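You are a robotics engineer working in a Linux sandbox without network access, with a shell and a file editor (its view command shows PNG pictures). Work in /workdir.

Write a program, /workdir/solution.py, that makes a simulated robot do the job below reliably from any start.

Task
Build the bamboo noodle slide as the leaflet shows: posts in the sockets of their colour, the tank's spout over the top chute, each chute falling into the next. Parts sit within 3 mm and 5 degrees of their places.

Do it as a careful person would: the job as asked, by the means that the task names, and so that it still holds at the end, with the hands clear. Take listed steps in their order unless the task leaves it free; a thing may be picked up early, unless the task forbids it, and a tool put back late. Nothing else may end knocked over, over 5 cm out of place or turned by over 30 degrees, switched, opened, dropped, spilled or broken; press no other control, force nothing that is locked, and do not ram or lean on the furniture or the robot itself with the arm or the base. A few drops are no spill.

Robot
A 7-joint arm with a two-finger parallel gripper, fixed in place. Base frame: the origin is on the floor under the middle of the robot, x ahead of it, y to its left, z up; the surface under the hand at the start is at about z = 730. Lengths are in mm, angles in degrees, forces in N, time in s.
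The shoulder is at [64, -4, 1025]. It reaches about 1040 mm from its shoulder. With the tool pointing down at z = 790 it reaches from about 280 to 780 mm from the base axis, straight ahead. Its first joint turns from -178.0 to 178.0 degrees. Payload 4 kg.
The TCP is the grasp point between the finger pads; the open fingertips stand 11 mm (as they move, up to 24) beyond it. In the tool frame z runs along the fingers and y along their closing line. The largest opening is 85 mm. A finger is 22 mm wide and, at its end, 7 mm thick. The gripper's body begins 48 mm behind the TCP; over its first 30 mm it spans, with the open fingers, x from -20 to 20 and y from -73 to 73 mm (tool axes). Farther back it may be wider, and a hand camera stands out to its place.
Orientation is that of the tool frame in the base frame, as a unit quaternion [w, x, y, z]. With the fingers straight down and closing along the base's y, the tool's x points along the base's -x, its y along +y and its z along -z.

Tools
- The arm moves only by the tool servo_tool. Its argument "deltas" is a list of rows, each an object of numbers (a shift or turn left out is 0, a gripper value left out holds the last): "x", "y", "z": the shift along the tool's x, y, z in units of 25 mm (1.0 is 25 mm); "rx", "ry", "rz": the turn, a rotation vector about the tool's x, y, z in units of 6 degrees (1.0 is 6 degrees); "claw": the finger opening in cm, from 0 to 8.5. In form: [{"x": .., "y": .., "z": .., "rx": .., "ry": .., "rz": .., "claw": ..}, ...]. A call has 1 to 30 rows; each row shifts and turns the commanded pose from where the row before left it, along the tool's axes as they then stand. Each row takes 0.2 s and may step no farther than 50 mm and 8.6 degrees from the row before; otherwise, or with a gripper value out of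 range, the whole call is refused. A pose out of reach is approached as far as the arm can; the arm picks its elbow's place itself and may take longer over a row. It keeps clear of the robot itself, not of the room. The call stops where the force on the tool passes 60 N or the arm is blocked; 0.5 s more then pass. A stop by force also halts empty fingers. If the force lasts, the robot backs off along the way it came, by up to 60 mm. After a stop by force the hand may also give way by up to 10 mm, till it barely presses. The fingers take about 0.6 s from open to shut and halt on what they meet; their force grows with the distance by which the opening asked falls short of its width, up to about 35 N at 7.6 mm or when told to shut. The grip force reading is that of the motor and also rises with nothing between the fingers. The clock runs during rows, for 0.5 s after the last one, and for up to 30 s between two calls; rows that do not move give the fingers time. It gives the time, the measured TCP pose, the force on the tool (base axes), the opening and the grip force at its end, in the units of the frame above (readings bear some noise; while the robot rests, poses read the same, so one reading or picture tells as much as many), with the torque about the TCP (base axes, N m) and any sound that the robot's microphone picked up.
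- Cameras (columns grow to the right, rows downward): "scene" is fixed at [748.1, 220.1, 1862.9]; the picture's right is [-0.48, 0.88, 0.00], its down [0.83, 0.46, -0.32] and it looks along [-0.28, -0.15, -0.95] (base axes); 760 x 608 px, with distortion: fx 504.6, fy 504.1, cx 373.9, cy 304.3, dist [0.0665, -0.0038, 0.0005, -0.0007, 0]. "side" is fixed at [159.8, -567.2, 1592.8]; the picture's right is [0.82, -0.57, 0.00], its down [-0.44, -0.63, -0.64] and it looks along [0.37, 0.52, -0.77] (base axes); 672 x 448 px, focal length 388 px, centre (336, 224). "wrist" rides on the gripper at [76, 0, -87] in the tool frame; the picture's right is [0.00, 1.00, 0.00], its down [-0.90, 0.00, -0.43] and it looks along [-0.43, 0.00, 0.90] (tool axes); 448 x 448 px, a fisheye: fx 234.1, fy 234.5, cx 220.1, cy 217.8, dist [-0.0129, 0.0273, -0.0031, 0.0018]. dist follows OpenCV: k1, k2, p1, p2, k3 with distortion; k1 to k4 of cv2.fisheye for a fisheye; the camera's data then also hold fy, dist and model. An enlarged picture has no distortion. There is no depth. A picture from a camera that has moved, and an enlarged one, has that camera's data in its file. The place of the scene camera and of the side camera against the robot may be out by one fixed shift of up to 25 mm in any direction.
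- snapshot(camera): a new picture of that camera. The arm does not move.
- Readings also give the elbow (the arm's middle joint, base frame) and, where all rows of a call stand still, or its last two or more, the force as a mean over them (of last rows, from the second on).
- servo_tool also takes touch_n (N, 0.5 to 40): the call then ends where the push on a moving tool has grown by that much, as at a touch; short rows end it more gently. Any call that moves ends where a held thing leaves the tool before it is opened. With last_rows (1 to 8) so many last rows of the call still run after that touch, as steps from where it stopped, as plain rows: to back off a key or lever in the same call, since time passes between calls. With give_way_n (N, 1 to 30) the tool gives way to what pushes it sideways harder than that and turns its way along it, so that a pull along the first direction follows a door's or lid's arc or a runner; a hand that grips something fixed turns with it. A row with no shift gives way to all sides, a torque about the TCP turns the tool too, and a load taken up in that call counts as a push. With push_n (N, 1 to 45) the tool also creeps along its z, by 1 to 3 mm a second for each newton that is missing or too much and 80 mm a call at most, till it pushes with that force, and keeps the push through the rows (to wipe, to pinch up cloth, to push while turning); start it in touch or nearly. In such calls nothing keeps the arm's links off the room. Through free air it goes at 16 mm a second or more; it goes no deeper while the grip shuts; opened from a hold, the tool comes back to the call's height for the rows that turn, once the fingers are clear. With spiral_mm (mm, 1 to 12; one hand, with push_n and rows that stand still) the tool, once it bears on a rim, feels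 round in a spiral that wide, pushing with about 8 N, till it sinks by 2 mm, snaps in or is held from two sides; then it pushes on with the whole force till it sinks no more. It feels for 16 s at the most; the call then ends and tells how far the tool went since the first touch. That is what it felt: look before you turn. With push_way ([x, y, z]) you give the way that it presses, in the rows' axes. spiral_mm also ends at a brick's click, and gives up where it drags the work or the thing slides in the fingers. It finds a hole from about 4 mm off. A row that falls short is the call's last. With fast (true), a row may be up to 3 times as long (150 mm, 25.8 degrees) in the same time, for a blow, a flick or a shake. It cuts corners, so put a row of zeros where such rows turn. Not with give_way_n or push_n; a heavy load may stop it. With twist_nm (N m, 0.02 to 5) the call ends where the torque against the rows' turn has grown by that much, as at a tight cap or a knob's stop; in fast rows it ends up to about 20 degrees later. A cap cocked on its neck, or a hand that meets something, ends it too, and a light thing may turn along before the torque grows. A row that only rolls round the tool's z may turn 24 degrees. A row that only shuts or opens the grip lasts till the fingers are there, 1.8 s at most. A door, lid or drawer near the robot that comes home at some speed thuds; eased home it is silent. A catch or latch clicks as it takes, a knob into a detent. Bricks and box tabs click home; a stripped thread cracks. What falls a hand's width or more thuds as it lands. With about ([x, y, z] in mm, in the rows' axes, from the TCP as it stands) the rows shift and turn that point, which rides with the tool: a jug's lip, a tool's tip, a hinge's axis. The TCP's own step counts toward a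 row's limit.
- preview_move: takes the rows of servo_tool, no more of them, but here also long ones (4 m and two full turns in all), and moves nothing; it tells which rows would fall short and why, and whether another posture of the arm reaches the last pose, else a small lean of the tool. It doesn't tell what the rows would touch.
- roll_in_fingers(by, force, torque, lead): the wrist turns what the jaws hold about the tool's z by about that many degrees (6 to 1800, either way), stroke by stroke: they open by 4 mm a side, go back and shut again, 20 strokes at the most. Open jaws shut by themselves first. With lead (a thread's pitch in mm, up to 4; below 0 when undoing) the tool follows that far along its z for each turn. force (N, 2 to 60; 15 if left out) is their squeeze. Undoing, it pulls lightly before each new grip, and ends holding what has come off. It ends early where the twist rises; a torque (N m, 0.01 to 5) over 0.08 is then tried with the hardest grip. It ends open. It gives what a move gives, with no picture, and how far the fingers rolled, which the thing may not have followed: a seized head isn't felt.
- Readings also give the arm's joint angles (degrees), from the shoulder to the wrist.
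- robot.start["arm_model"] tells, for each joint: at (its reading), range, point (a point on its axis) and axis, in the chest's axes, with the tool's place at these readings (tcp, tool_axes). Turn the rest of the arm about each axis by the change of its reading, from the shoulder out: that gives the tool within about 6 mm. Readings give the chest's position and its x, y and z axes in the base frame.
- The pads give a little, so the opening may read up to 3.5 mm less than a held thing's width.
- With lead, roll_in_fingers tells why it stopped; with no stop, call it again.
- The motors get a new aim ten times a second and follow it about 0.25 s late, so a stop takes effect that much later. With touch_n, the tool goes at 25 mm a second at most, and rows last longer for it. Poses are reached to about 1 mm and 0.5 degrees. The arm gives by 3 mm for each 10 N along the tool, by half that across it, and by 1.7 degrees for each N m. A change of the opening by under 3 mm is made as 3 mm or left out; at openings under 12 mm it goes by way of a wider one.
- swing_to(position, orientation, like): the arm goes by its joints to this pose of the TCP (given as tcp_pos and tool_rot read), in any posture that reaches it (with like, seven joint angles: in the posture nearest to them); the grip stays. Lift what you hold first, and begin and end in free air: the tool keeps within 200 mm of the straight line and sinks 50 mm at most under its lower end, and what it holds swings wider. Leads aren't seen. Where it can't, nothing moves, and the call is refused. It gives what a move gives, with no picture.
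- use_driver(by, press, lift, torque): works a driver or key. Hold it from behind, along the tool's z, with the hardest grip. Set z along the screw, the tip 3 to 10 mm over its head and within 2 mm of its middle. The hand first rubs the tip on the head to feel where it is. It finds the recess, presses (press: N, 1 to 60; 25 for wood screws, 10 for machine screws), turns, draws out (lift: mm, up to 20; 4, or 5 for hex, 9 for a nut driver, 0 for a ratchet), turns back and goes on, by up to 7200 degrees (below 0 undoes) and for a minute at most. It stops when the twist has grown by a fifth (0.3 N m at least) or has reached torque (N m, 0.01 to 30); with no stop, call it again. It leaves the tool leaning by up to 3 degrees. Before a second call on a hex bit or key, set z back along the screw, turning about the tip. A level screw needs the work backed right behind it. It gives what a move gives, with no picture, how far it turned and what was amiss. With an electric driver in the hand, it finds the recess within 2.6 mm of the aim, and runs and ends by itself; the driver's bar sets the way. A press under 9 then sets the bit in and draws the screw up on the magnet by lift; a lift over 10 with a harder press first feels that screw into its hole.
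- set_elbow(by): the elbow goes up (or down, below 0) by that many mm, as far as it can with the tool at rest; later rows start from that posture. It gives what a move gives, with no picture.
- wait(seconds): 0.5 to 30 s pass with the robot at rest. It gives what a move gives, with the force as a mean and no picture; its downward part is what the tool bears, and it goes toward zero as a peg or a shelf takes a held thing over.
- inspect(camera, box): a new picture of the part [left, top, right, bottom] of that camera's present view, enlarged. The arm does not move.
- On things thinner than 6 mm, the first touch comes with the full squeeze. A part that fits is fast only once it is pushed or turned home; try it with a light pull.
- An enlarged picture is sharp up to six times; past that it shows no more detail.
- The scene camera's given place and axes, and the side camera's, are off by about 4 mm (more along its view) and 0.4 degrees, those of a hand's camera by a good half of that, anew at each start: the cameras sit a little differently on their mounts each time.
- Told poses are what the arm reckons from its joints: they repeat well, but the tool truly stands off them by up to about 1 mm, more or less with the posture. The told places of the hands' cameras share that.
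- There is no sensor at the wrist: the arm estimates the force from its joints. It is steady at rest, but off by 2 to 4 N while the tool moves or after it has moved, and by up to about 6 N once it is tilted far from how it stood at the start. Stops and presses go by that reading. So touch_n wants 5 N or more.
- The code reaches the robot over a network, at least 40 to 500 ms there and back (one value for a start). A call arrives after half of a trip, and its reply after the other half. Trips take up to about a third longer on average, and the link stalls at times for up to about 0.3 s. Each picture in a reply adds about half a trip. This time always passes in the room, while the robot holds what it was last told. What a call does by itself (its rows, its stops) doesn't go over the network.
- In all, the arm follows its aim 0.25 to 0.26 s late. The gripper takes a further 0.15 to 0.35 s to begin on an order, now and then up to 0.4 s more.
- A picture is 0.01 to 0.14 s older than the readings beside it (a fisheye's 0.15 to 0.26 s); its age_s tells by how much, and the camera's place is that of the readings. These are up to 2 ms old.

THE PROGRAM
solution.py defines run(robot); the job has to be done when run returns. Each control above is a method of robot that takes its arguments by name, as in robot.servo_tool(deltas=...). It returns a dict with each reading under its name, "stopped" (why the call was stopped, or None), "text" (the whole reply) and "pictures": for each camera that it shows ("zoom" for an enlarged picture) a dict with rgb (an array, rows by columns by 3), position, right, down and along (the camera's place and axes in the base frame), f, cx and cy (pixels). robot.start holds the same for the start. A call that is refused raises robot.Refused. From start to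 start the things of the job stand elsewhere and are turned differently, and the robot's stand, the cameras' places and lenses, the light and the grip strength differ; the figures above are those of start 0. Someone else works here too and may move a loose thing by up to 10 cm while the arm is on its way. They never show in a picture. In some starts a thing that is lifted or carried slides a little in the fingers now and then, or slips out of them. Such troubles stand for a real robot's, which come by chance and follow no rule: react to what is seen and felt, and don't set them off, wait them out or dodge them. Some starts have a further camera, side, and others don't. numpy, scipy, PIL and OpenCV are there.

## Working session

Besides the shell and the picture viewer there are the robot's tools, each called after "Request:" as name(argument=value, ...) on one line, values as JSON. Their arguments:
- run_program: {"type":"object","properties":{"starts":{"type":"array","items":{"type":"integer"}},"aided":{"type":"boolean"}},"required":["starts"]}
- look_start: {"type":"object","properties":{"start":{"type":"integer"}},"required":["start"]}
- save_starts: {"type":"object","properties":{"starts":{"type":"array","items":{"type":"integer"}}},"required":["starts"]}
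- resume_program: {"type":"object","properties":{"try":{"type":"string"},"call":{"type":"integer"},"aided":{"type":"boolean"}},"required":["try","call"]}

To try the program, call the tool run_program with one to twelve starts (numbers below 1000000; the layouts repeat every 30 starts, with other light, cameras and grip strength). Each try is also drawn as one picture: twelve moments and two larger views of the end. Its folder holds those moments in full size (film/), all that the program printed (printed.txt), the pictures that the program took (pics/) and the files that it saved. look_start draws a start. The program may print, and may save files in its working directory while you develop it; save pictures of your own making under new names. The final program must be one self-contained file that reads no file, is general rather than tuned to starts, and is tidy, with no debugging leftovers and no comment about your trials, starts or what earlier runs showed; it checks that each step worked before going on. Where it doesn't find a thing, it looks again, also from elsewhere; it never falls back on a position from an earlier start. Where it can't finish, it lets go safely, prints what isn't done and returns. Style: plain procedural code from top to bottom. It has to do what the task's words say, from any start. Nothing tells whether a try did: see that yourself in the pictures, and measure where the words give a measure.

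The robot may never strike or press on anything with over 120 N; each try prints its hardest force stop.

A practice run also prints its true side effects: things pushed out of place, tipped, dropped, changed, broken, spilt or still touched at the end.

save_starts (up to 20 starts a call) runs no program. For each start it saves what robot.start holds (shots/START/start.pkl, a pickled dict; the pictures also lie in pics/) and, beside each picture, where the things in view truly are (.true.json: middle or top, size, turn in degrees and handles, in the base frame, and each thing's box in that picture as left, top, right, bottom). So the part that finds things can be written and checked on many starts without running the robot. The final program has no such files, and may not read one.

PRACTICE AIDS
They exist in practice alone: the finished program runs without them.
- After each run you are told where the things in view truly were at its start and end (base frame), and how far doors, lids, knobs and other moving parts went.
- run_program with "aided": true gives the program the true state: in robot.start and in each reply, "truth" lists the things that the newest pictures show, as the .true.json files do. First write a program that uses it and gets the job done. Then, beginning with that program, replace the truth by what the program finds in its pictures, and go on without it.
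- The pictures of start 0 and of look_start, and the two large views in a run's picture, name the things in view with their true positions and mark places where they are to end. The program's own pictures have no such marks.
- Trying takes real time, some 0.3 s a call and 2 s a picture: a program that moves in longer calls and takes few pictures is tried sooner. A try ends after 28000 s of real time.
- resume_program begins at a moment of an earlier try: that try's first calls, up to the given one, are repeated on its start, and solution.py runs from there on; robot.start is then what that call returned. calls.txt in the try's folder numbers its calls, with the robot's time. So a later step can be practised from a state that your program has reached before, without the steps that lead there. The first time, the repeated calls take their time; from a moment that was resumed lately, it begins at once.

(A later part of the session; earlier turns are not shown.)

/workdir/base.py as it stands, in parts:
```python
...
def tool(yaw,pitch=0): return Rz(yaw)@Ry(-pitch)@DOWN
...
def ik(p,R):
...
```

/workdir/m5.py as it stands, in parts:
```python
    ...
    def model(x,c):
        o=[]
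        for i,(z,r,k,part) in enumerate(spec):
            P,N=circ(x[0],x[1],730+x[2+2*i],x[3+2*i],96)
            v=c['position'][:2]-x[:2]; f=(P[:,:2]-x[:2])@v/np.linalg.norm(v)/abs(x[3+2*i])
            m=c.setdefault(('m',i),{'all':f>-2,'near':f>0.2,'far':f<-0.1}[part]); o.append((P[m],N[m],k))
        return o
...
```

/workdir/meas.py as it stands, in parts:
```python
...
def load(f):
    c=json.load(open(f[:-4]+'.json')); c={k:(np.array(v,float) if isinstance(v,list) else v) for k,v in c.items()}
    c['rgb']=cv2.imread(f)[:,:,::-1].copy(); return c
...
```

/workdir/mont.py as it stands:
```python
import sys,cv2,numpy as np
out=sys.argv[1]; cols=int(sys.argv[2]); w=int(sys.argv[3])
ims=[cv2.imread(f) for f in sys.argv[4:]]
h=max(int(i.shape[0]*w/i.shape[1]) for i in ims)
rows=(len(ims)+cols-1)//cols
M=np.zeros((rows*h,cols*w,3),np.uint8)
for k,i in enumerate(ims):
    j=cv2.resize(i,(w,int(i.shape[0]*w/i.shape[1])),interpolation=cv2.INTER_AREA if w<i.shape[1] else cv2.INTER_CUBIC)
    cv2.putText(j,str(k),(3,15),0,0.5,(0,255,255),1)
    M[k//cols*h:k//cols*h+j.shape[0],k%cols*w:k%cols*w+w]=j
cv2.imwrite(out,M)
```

View /workdir/pics/m1.png

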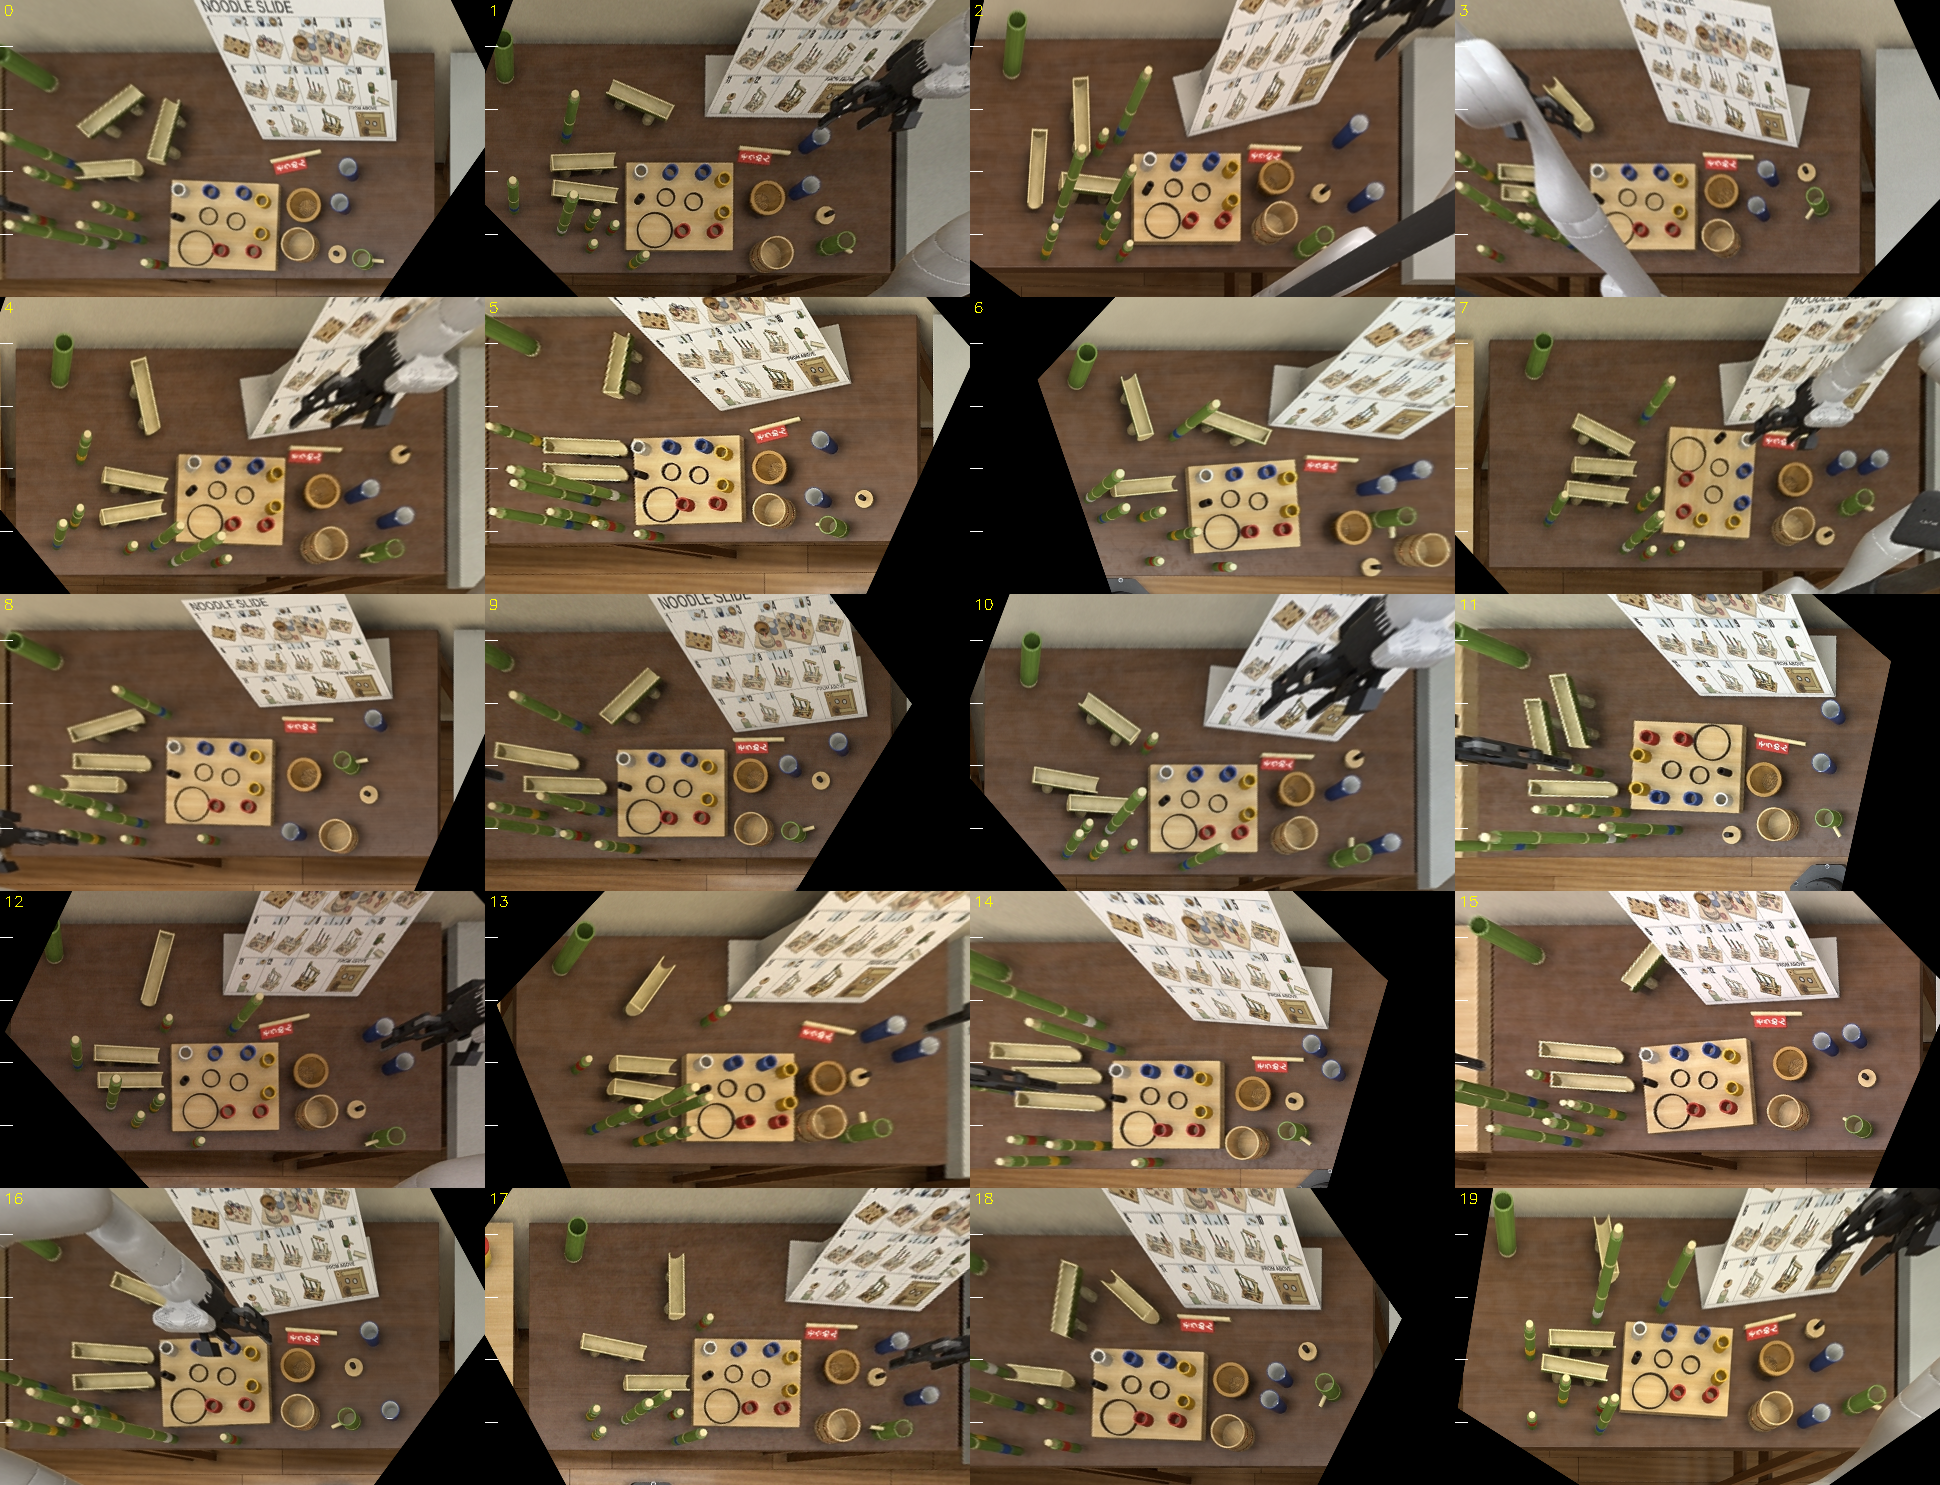

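```bash
cd /workdir && python3 -c "
import pickle,numpy as np
np.set_printoptions(precision=4,suppress=True,linewidth=200)
for s in range(20):
    d=pickle.load(open(f'shots/{s}/start.pkl','rb'))
    if s==0:
        print({k:v for k,v in d.items() if k not in('pictures','text')})
        print({k:v for k,v in d['pictures']['wrist'].items() if k!='rgb'})
    print(s,d['tcp_pos'],d['joint angles'],d['chest position'],d['finger_gap'],list(d['pictures']))
"; cat runs/010_start0/pics/*zoom.json | head -c 900; ls runs/010_start0 runs/010_start0/pics | head -30
```

```text
{'stopped': None, 'clock': 0.0, 'tcp_pos': [379.8, 321.1, 1019.3], 'tool_rot': [0.003, -0.001, 1.0, 0.0], 'force': [0.0, 0.0, 0.0], 'wrist_torque': [0.0, 0.0, 0.0], 'finger_gap': 85.2, 'grip_force': 0.0, 'joint angles': [43.0, 21.1, -2.9, 85.4, 1.3, 73.4, 134.0], 'elbow': [174.1, 99.0, 1418.1], 'chest position': [-0.0, 0.1, 1024.7], 'chest axes': [[1.0, -0.0002, 0.0], [0.0002, 1.0, 0.0], [0.0, 0.0, 1.0]], 'arm_model': {'at': [43.04, 21.05, -2.91, 85.38, 1.27, 73.38, 134.05], 'range': [[-175.0, 175.0], [-126.0, 126.0], [-175.0, 175.0], [2.0, 145.0], [-175.0, 175.0], [-117.0, 117.0], [-175.0, 175.0]], 'point': [[60.0, 0.0, -128.4], [63.7, -3.9, 0.0], [123.3, 43.0, 196.3], [173.9, 99.0, 392.8], [308.1, 247.5, 334.0], [378.5, 320.8, 304.1], [379.1, 321.0, 136.7]], 'axis': [[0.0, 0.0, 1.0], [-0.6825, 0.7309, 0.0], [-0.2626, -0.2452, -0.9332], [-0.7163, 0.6976, 0.0182], [-0.6656, -0.6908, 0.2824], [-0.7207, 0.6932, -0.003], [-0.0047, -0.0006, 1.0]], 'slides': [False, False, False, False, False, False, False], 'tcp': [379.8, 321.1, -5.4], 'tool_axes': [[-1.0, -0.0028, -0.0047], [-0.0028, 1.0, 0.0006], [0.0047, 0.0006, -1.0]]}}
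{'position': array([ 303.1,  320.8, 1105.6]), 'right': array([-0.0025,  1.    ,  0.001 ]), 'down': array([0.9007, 0.0018, 0.4343]), 'along': array([ 0.4343,  0.0019, -0.9007]), 'f': 234.1, 'cx': 220.1, 'cy': 217.8, 'fy': 234.5, 'dist': array([-0.0129,  0.0273, -0.0031,  0.0018]), 'model': 'fisheye', 'age_s': 0.195}
0 [379.8, 321.1, 1019.3] [43.0, 21.1, -2.9, 85.4, 1.3, 73.4, 134.0] [-0.0, 0.1, 1024.7] 85.2 ['scene', 'wrist', 'side']
1 [540.2, -60.7, 976.1] [20.1, 31.2, 44.4, 85.5, -22.3, 72.4, -153.0] [0.0, 0.0, 1024.7] 85.1 ['scene', 'wrist', 'side']
2 [460.0, 17.5, 1061.9] [-46.2, 42.7, -95.0, 87.5, 42.6, 95.1, 134.1] [0.2, 0.0, 1024.8] 85.2 ['scene', 'wrist', 'side']
3 [433.8, 152.3, 1058.8] [-19.8, 23.3, -61.3, 87.5, 20.6, 81.4, 137.4] [0.1, 0.0, 1024.9] 85.1 ['scene', 'wrist', 'side']
4 [536.7, 88.1, 983.8] [-20.6, 37.2, -55.1, 82.0, 30.8, 76.6, 144.1] [-0.0, -0.1, 1024.9] 85.1 ['scene', 'wrist', 'side']
5 [322.4, 327.8, 1058.6] [49.5, 15.5, -2.2, 86.0, 0.6, 78.6, 128.2] [0.0, 0.0, 1024.8] 85.2 ['scene', 'wrist', 'side']
6 [428.9, -166.9, 1072.7] [6.1, 14.6, 40.3, 87.6, -9.5, 81.3, -145.2] [0.0, 0.1, 1024.7] 85.2 ['scene', 'wrist', 'side']
7 [454.9, 67.3, 1041.3] [-34.2, 25.0, -64.3, 90.5, 22.7, 78.9, 147.6] [0.1, 0.2, 1024.7] 85.0 ['scene', 'wrist', 'side']
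8 [317.4, 314.1, 982.1] [48.7, 17.0, -2.3, 98.6, 0.7, 64.4, 128.7] [0.0, -0.0, 1024.8] 85.2 ['scene', 'wrist', 'side']
9 [447.6, 308.2, 1045.5] [33.2, 26.4, -8.5, 72.6, 3.8, 81.2, 138.6] [-0.2, -0.0, 1025.2] 85.2 ['scene', 'wrist', 'side']
10 [480.6, 155.8, 1060.1] [-8.7, 25.3, -45.5, 79.3, 17.9, 82.8, 143.7] [-0.1, -0.1, 1024.9] 85.1 ['scene', 'wrist', 'side']
11 [527.6, 61.2, 983.8] [-24.2, 35.0, -53.6, 84.6, 28.5, 74.9, 148.0] [0.1, -0.1, 1024.8] 85.1 ['scene', 'wrist', 'side']
12 [506.0, -197.9, 995.8] [-1.2, 29.1, 37.0, 82.1, -17.7, 74.6, -140.7] [-0.1, 0.3, 1024.8] 85.2 ['scene', 'wrist', 'side']
13 [460.1, 0.5, 1042.1] [-48.2, 46.4, -97.3, 90.5, 46.1, 94.9, 132.8] [0.1, -0.0, 1024.8] 85.1 ['scene', 'wrist', 'side']
14 [455.2, 137.2, 974.4] [-14.0, 26.1, -47.7, 96.2, 20.7, 66.9, 141.0] [-0.1, 0.1, 1024.8] 85.2 ['scene', 'wrist', 'side']
15 [428.0, 168.3, 1051.1] [-1.6, 16.8, -34.8, 89.0, 9.8, 77.3, 145.7] [0.0, 0.1, 1024.6] 85.1 ['scene', 'wrist', 'side']
16 [519.3, -163.6, 976.6] [7.4, 31.7, 44.4, 84.5, -22.6, 73.1, -140.7] [0.3, -0.0, 1024.8] 85.2 ['scene', 'wrist', 'side']
17 [468.0, -178.3, 1035.8] [6.1, 22.5, 44.1, 85.7, -15.8, 78.1, -141.0] [-0.1, -0.0, 1024.7] 85.3 ['scene', 'wrist', 'side']
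18 [405.3, 308.5, 1047.5] [40.3, 21.6, -2.0, 79.4, 0.8, 79.1, 137.7] [-0.1, 0.1, 1024.9] 85.1 ['scene', 'wrist', 'side']
19 [538.1, -77.8, 1018.5] [17.7, 29.0, 44.4, 80.2, -20.2, 78.8, -153.1] [-0.0, -0.1, 1024.7] 85.0 ['scene', 'wrist', 'side']
{"position": [579.0, 415.3, 1078.9], "right": [0.341, -0.9401, 0.0038], "down": [-0.767, -0.2758, 0.5794], "along": [-0.5436, -0.2005, -0.815], "f": 1305.3, "cx": 69.8, "cy": 27.2, "age_s": 0.206}{"position": [579.0, 415.3, 1079.0], "right": [0.341, -0.9401, 0.0038], "down": [-0.767, -0.2758, 0.5794], "along": [-0.5435, -0.2005, -0.815], "f": 1162.9, "cx": 121.6, "cy": 456.8, "age_s": 0.183}{"position": [579.0, 415.3, 1079.0], "right": [0.341, -0.9401, 0.0038], "down": [-0.767, -0.2758, 0.5794], "along": [-0.5435, -0.2005, -0.815], "f": 906.7, "cx": 165.1, "cy": 184.7, "age_s": 0.206}{"position": [579.0, 415.3, 1079.0], "right": [0.341, -0.9401, 0.0038], "down": [-0.767, -0.2758, 0.5794], "along": [-0.5435, -0.2005, -0.815], "f": 646.9, "cx": 413.4, "cy": 185.5, "age_s": 0.193}{"position": [530.0, 194.3, 1094.4], "right": [-0.7678, -0.6408, -0.0013], "down": [-0.522, 0.6243, 0.5813], "alruns/010_start0:
calls.txt
film
film.png
pics
printed.txt
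solution.py

runs/010_start0/pics:
000_scene.json
000_scene.png
000_side.json
000_side.png
000_wrist.json
000_wrist.png
007_zoom.json
007_zoom.png
008_zoom.json
008_zoom.png
009_zoom.json
009_zoom.png
010_zoom.json
010_zoom.png
013_zoom.json
013_zoom.png
015_zoom.json
015_zoom.png
016_zoom.json
016_zoom.png
017_zoom.json
```

```bash
cd /workdir && python3 mont.py pics/m1.png 6 330 $(ls runs/010_start0/pics/*zoom.png) $(ls runs/009_start0/pics/*zoom.png | sed -n '1p;6p;17,20p')
```

```text
(no output)
```

View /workdir/pics/m1.png

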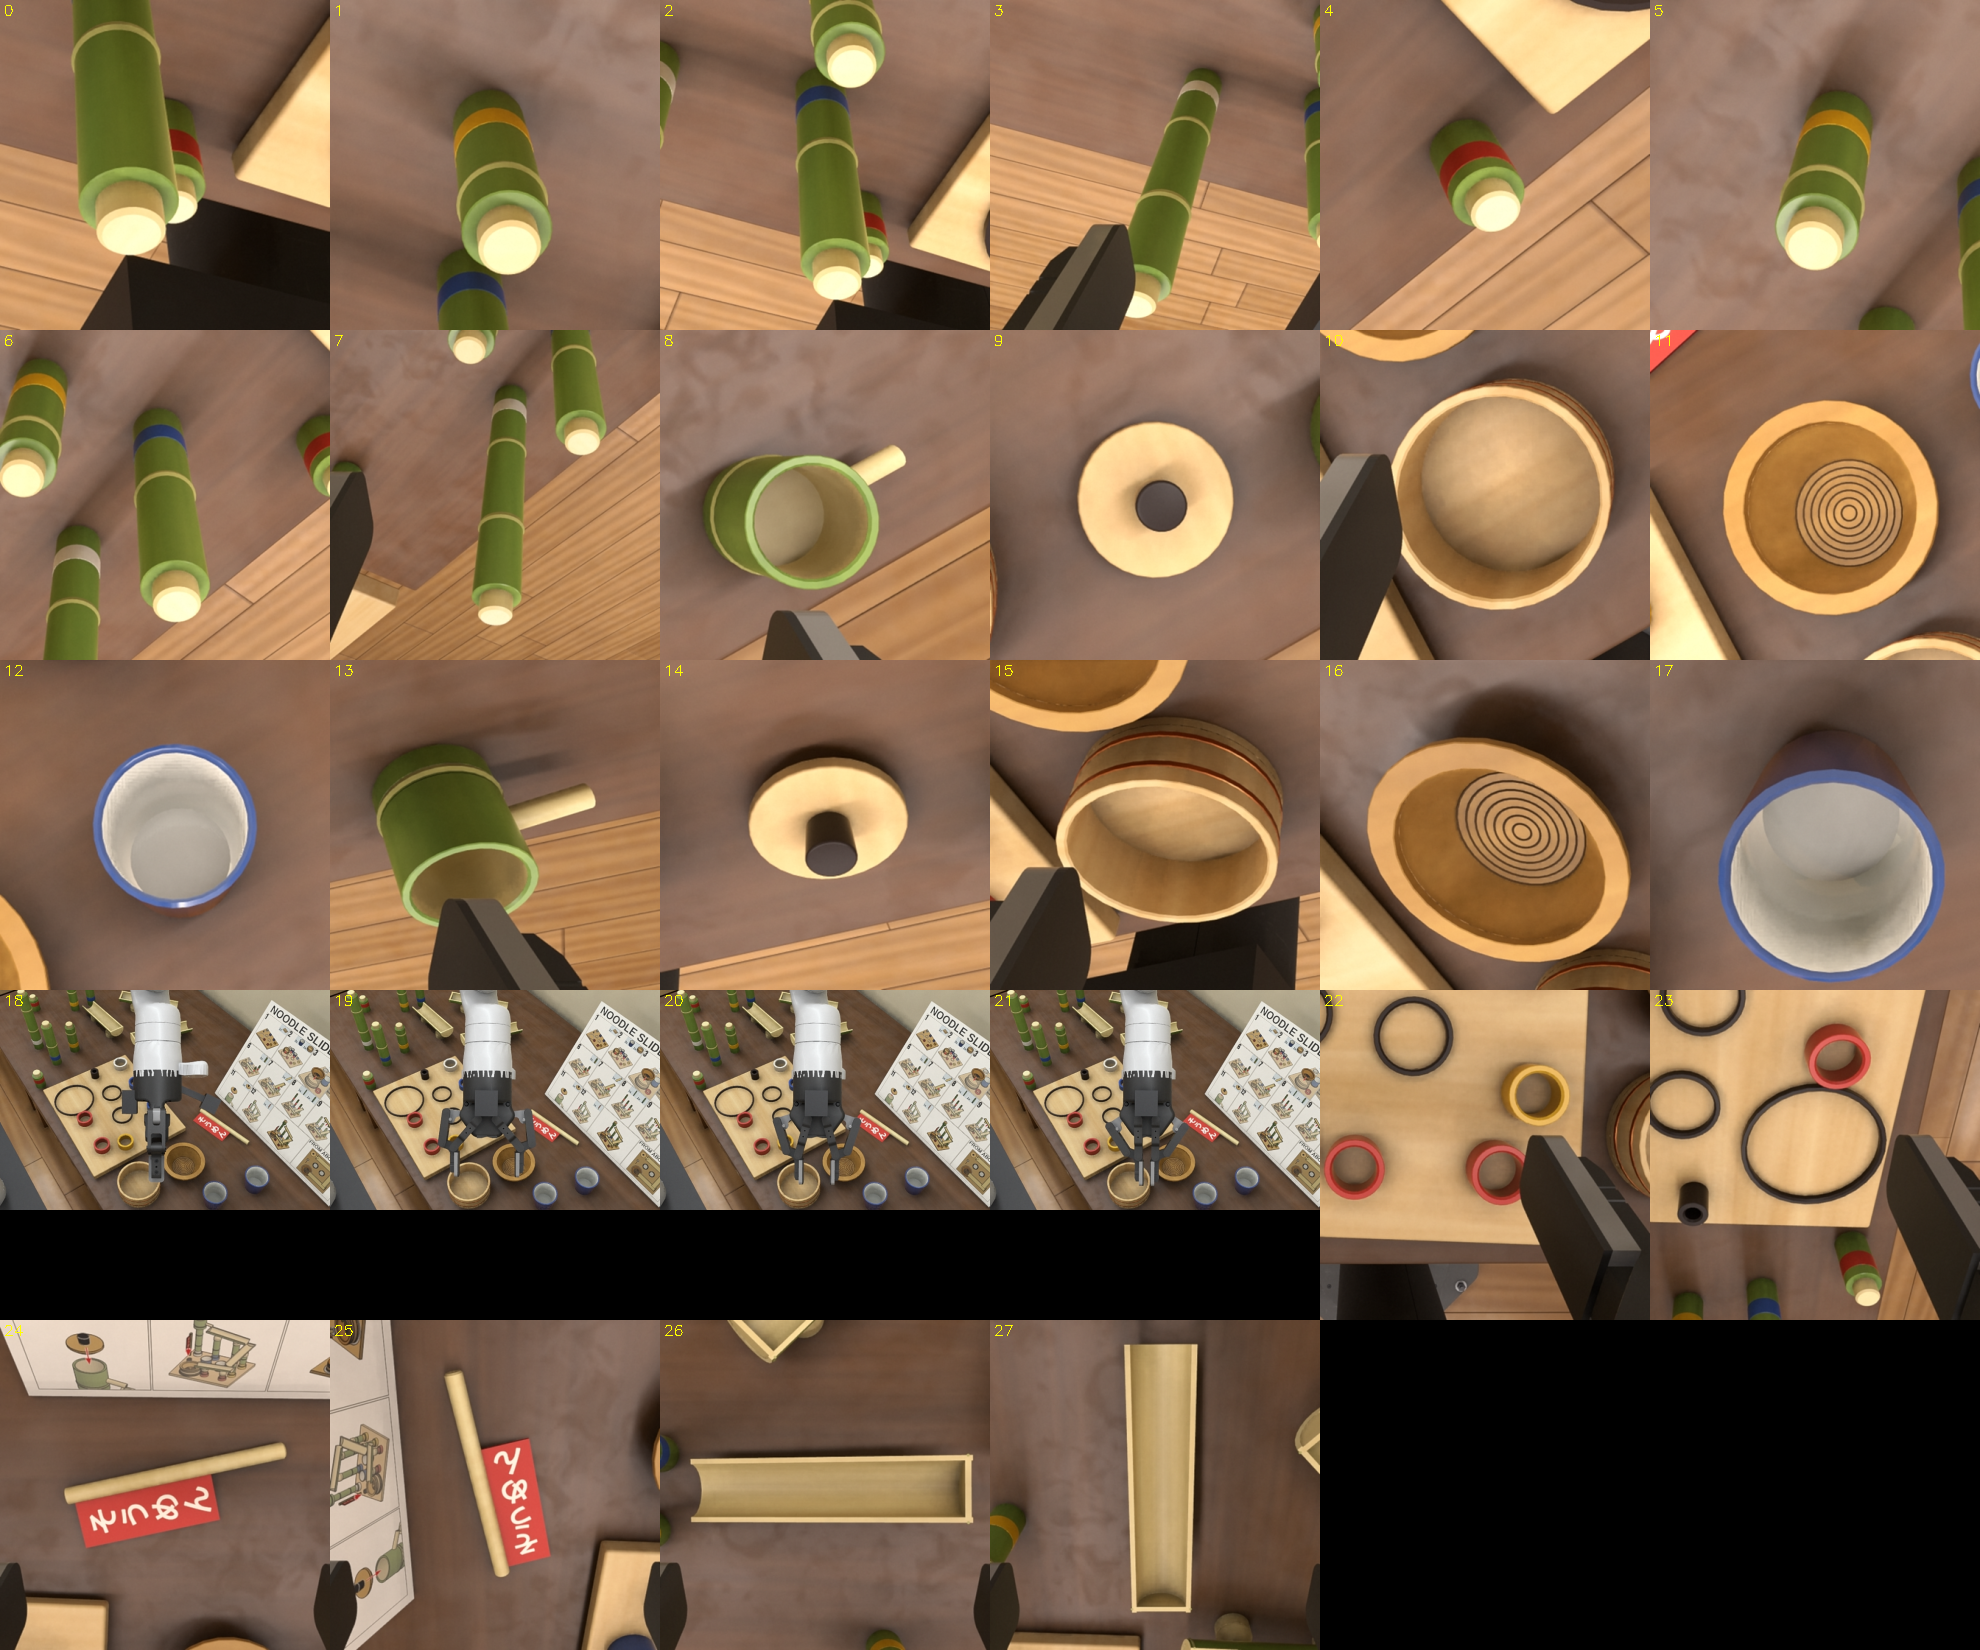

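```bash
cd /workdir && mkdir -p src && cat > src/a_head.py <<'EOF'
"""Build the bamboo noodle slide.

Every part has a coloured surface model. The models are fitted to edges in the hand camera's
pictures, on the table, in the fingers and in place; they also serve to plan clear grasps and paths.
Lengths are in mm, angles in degrees, and poses are 4 x 4 matrices in the base frame.
"""
from functools import lru_cache
from types import SimpleNamespace

import cv2
import numpy as np
from numpy.linalg import inv, norm
from scipy.spatial.transform import Rotation

TABLE = 730.0


# ---------------------------------------------------------------- poses

def shift(x=0.0, y=0.0, z=0.0):
    pose = np.eye(4)
    pose[:3, 3] = x, y, z
    return pose


def turn(axis, degrees):
    i, j = {"x": (1, 2), "y": (2, 0), "z": (0, 1)}[axis]
    cos, sin = np.cos(np.radians(degrees)), np.sin(np.radians(degrees))
    pose = np.eye(4)
    pose[i, i], pose[i, j], pose[j, i], pose[j, j] = cos, -sin, sin, cos
    return pose


def from_vector(vector):
    """The pose of a shift and a rotation vector."""
    pose = shift(*vector[:3])
    pose[:3, :3] = cv2.Rodrigues(np.radians(np.asarray(vector[3:], float)))[0]
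    return pose


def to_vector(pose):
    return np.r_[pose[:3, 3], Rotation.from_matrix(pose[:3, :3]).as_rotvec(degrees=True)]


def apply(pose, points):
    return points @ pose[:3, :3].T + pose[:3, 3]


def apart(first, second):
    """The distance and the angle between two poses."""
    vector = to_vector(inv(first) @ second)
    return norm(vector[:3]), norm(vector[3:])


def unit(vectors):
    return vectors / (norm(vectors, axis=-1, keepdims=True) + 1e-9)


def angle(sine, cosine):
    return np.degrees(np.arctan2(sine, cosine))


EOF
cat > src/c_arm.py <<'EOF'
# ---------------------------------------------------------------- the arm

SHOULDER = np.array([60.0, 0.0, 1024.8])
UPPER_ARM, FOREARM, HAND = 420.7, 314.3, 309.4
# Joints 1, 2 and 4 to 7; joint 3 stays at zero, with the elbow up.
JOINT_LOW = np.array([-120, -60, 14, -150, 12, -170])
JOINT_HIGH = np.array([120, 110, 141, 150, 113, 170])
DOWN = turn("y", 180)
CAMERA = shift(76, 0, -87) @ turn("y", -25.47) @ turn("z", 90)


def tool_at(joints):
    j1, j2, j4, j5, j6, j7 = joints
    return (shift(*SHOULDER) @ turn("z", j1) @ turn("y", j2) @ shift(z=UPPER_ARM) @ turn("y", j4)
            @ shift(z=FOREARM) @ turn("z", -j5) @ turn("y", j6) @ turn("z", 180 - j7) @ shift(z=HAND))


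def joints_at(tool):
    """The joint angles for a tool pose, with the arm stretched where it is out of reach."""
    wrist = tool[:3, 3] - HAND * tool[:3, 2] - SHOULDER
    bend = np.arccos(np.clip((wrist @ wrist - UPPER_ARM ** 2 - FOREARM ** 2) / (2 * UPPER_ARM * FOREARM), -1, 1))
    j1, j4 = angle(wrist[1], wrist[0]), np.degrees(bend)
    j2 = angle(norm(wrist[:2]), wrist[2]) - angle(FOREARM * np.sin(bend), UPPER_ARM + FOREARM * np.cos(bend))
    rest = (turn("z", j1) @ turn("y", j2 + j4)).T[:3, :3] @ tool[:3, :3]
    return np.array([j1, j2, j4, angle(-rest[1, 2], rest[0, 2]), angle(norm(rest[:2, 2]), rest[2, 2]),
                     angle(rest[2, 1], rest[2, 0])])


def joint_room(tool):
    """Degrees left to the nearest joint limit; below zero where the pose can't be had."""
    joints = joints_at(tool)
    return min((joints - JOINT_LOW).min(), (JOINT_HIGH - joints).min())


def note(cell, reply):
    """Keep the readings of a reply."""
    w, x, y, z = reply["tool_rot"]
    cell.tool = shift(*reply["tcp_pos"])
    cell.tool[:3, :3] = Rotation.from_quat([x, y, z, w]).as_matrix()
    cell.gap = reply["finger_gap"]
    cell.force = np.array(reply["force"], float)
    cell.elbow_turn = reply["joint angles"][2]
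    return reply


def pause(cell, seconds=0.5):
    note(cell, cell.robot.wait(seconds=seconds))


def set_gap(cell, gap):
    note(cell, cell.robot.servo_tool(deltas=[{"claw": float(np.clip(gap, 0, 85)) / 10}]))


def straight(start, end):
    """A leg of a path: the tool pose as a function of the share done."""
    vector = to_vector(inv(start) @ end)
    return lambda share: start @ from_vector(share * vector)


def by_joints(start, end):
    first, last = joints_at(start), joints_at(end)
    return lambda share: tool_at(first + share * (last - first))


def steps(leg, step):
    """Poses along a leg, at most a step apart, with half steps at the ends."""
    shares = np.linspace(0, 1, 13)
    poses = [leg(share) for share in shares]
    spans = [apart(a, b) for a, b in zip(poses, poses[1:])]
    done = np.cumsum([0] + [max(length / step, degrees / 7.5, 1e-6) for length, degrees in spans])
    marks = np.cumsum([0.5] + [1] * int(done[-1]) + [0.5])
    return [leg(share) for share in np.interp(marks / marks[-1] * done[-1], done, shares)]


def follow(cell, poses, **options):
    """Send the tool through the poses. Tells whether it got to the last without a stop."""
    for first in range(0, len(poses), 30):
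        rows = []
        for pose in poses[first:first + 30]:
            row = to_vector(inv(cell.aim) @ pose) / [25, 25, 25, 6, 6, 6]
            rows.append(dict(zip(("x", "y", "z", "rx", "ry", "rz"), row.tolist())))
            cell.aim = pose
        if note(cell, cell.robot.servo_tool(deltas=rows, **options))["stopped"]:
            cell.aim = cell.tool
            return False
    return True


def move(cell, pose, step=40, **options):
    return follow(cell, steps(straight(cell.aim, pose), step), **options)


def swing(cell, pose):
    """Go to a pose by the joints, which also brings the elbow upright."""
    x, y, z, w = Rotation.from_matrix(pose[:3, :3]).as_quat().tolist()
    like = np.insert(joints_at(pose), 2, 0).tolist()
    note(cell, cell.robot.swing_to(position=pose[:3, 3].tolist(), orientation=[w, x, y, z], like=like))
    cell.aim = pose


def looking_down(azimuth, radius, height):
    """The tool pose that holds the camera at this place round the shoulder, looking straight down."""
    camera = shift(*SHOULDER[:2], TABLE + height) @ turn("z", azimuth) @ shift(radius) @ turn("x", 180) @ turn("z", 90)
    return camera @ inv(CAMERA)


EOF
cat > t_kin.py <<'EOF'
exec(open('src/a_head.py').read()+open('src/c_arm.py').read())
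import base
np.set_printoptions(precision=3,suppress=True,linewidth=200)
print(CAMERA)
for k in range(5):
    T=shift(500,100*k-200,900)@turn('z',60*k)@turn('y',10*k)@turn('x',5*k)@DOWN
    j=joints_at(T); print(j,np.array(base.ik(T[:3,3],T[:3,:3])),apart(tool_at(j),T))
for az,r in [(0,690),(42,690),(60,430)]:
    T=looking_down(az,r,520); print(T,joints_at(T))
EOF
python3 t_kin.py
```

```text
[[  0.     -0.903  -0.43   76.   ]
 [  1.      0.      0.      0.   ]
 [  0.     -0.43    0.903 -87.   ]
 [  0.      0.      0.      1.   ]]
[ -24.444   31.708   91.754   -0.      56.537 -155.556] [ -24.444   31.708    0.      91.754   -0.      56.537 -155.556] (np.float64(2.3437142008433856e-13), np.float64(7.796844955477018e-15))
[  -7.799   33.441   89.806    8.042   65.435 -116.542] [  -7.799   33.441    0.      89.806    8.042   65.435 -116.542] (np.float64(2.9019930185611117e-13), np.float64(1.7169812647140955e-14))
[ 15.088  29.944 100.291  26.003  57.6   -92.465] [ 15.088  29.944   0.    100.291  26.003  57.6   -92.465] (np.float64(2.7847474288855413e-13), np.float64(8.631431825166319e-15))
[ 31.788  22.185 122.208  60.894  32.887 -87.671] [ 31.788  22.185   0.    122.208  60.894  32.887 -87.671] (np.float64(4.1144044450343887e-13), np.float64(1.7023384340238873e-14))
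[  19.658   21.795  136.842 -160.728   23.257 -167.798] [ 19.658  21.795   0.    136.842  19.272 -23.257  12.202] (np.float64(3.06111178766429e-13), np.float64(6.395596960844624e-14))
[[   0.903    0.       0.43   718.8  ]
 [   0.      -1.      -0.      -0.   ]
 [   0.43     0.      -0.903 1138.773]
 [   0.       0.       0.       1.   ]] [ 0.    30.406 54.032  0.    70.092 -0.   ]
[[   0.671    0.669    0.32   549.584]
 [   0.604   -0.743    0.288  440.823]
 [   0.43     0.      -0.903 1138.773]
 [   0.       0.       0.       1.   ]] [42.    30.406 54.032  0.    70.092  0.   ]
[[   0.451    0.866    0.215  259.4  ]
 [   0.782   -0.5      0.372  345.371]
 [   0.43     0.      -0.903 1138.773]
 [   0.       0.       0.       1.   ]] [ 60.     -6.494 101.001   0.     60.023   0.   ]
```

```bash
cd /workdir && cat > src/dev_survey.py <<'EOF'
import time
def run(robot):
    cell=SimpleNamespace(robot=robot)
    note(cell,robot.start); cell.aim=cell.tool
    t0=time.time()
    board=[t for t in robot.start['truth'] if 'board' in t['name']] if isinstance(robot.start['truth'],list) else None
    print(board)
    move(cell,shift(z=1140-cell.tool[2,3])@cell.tool)
    spots=[(a,430) for a in (-60,-32,-2,30,62)]+[(a,690) for a in (48,25,3,-19,-41)]
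    swing(cell,looking_down(*spots[0],520)); set_gap(cell,85)
    def look():
        pause(cell); r=robot.inspect(camera='wrist',box=[108,106,332,330])
        print(np.round(to_vector(inv(cell.aim)@cell.tool),2),cell.elbow_turn,round(time.time()-t0,1))
    for s in spots:
        follow(cell,steps(by_joints(cell.aim,looking_down(*s,520)),45)); look()
    c=np.array(board[0]['centre']); az=angle(c[1],c[0]-60)
    for j7 in (-125,-40,40,125):
        R=turn('z',az+180+j7)@DOWN
        cam=shift(c[0],c[1],750)@R@turn("y",-25.47)@turn("z",90)@shift(0,12,-400)
        T=cam@inv(CAMERA); print(joints_at(T).round(0),T[:3,3].round(0))
        follow(cell,steps(by_joints(cell.aim,T),45)); look()
EOF
cat src/a_head.py src/c_arm.py src/dev_survey.py > solution.py
```

```text
(no output)
```

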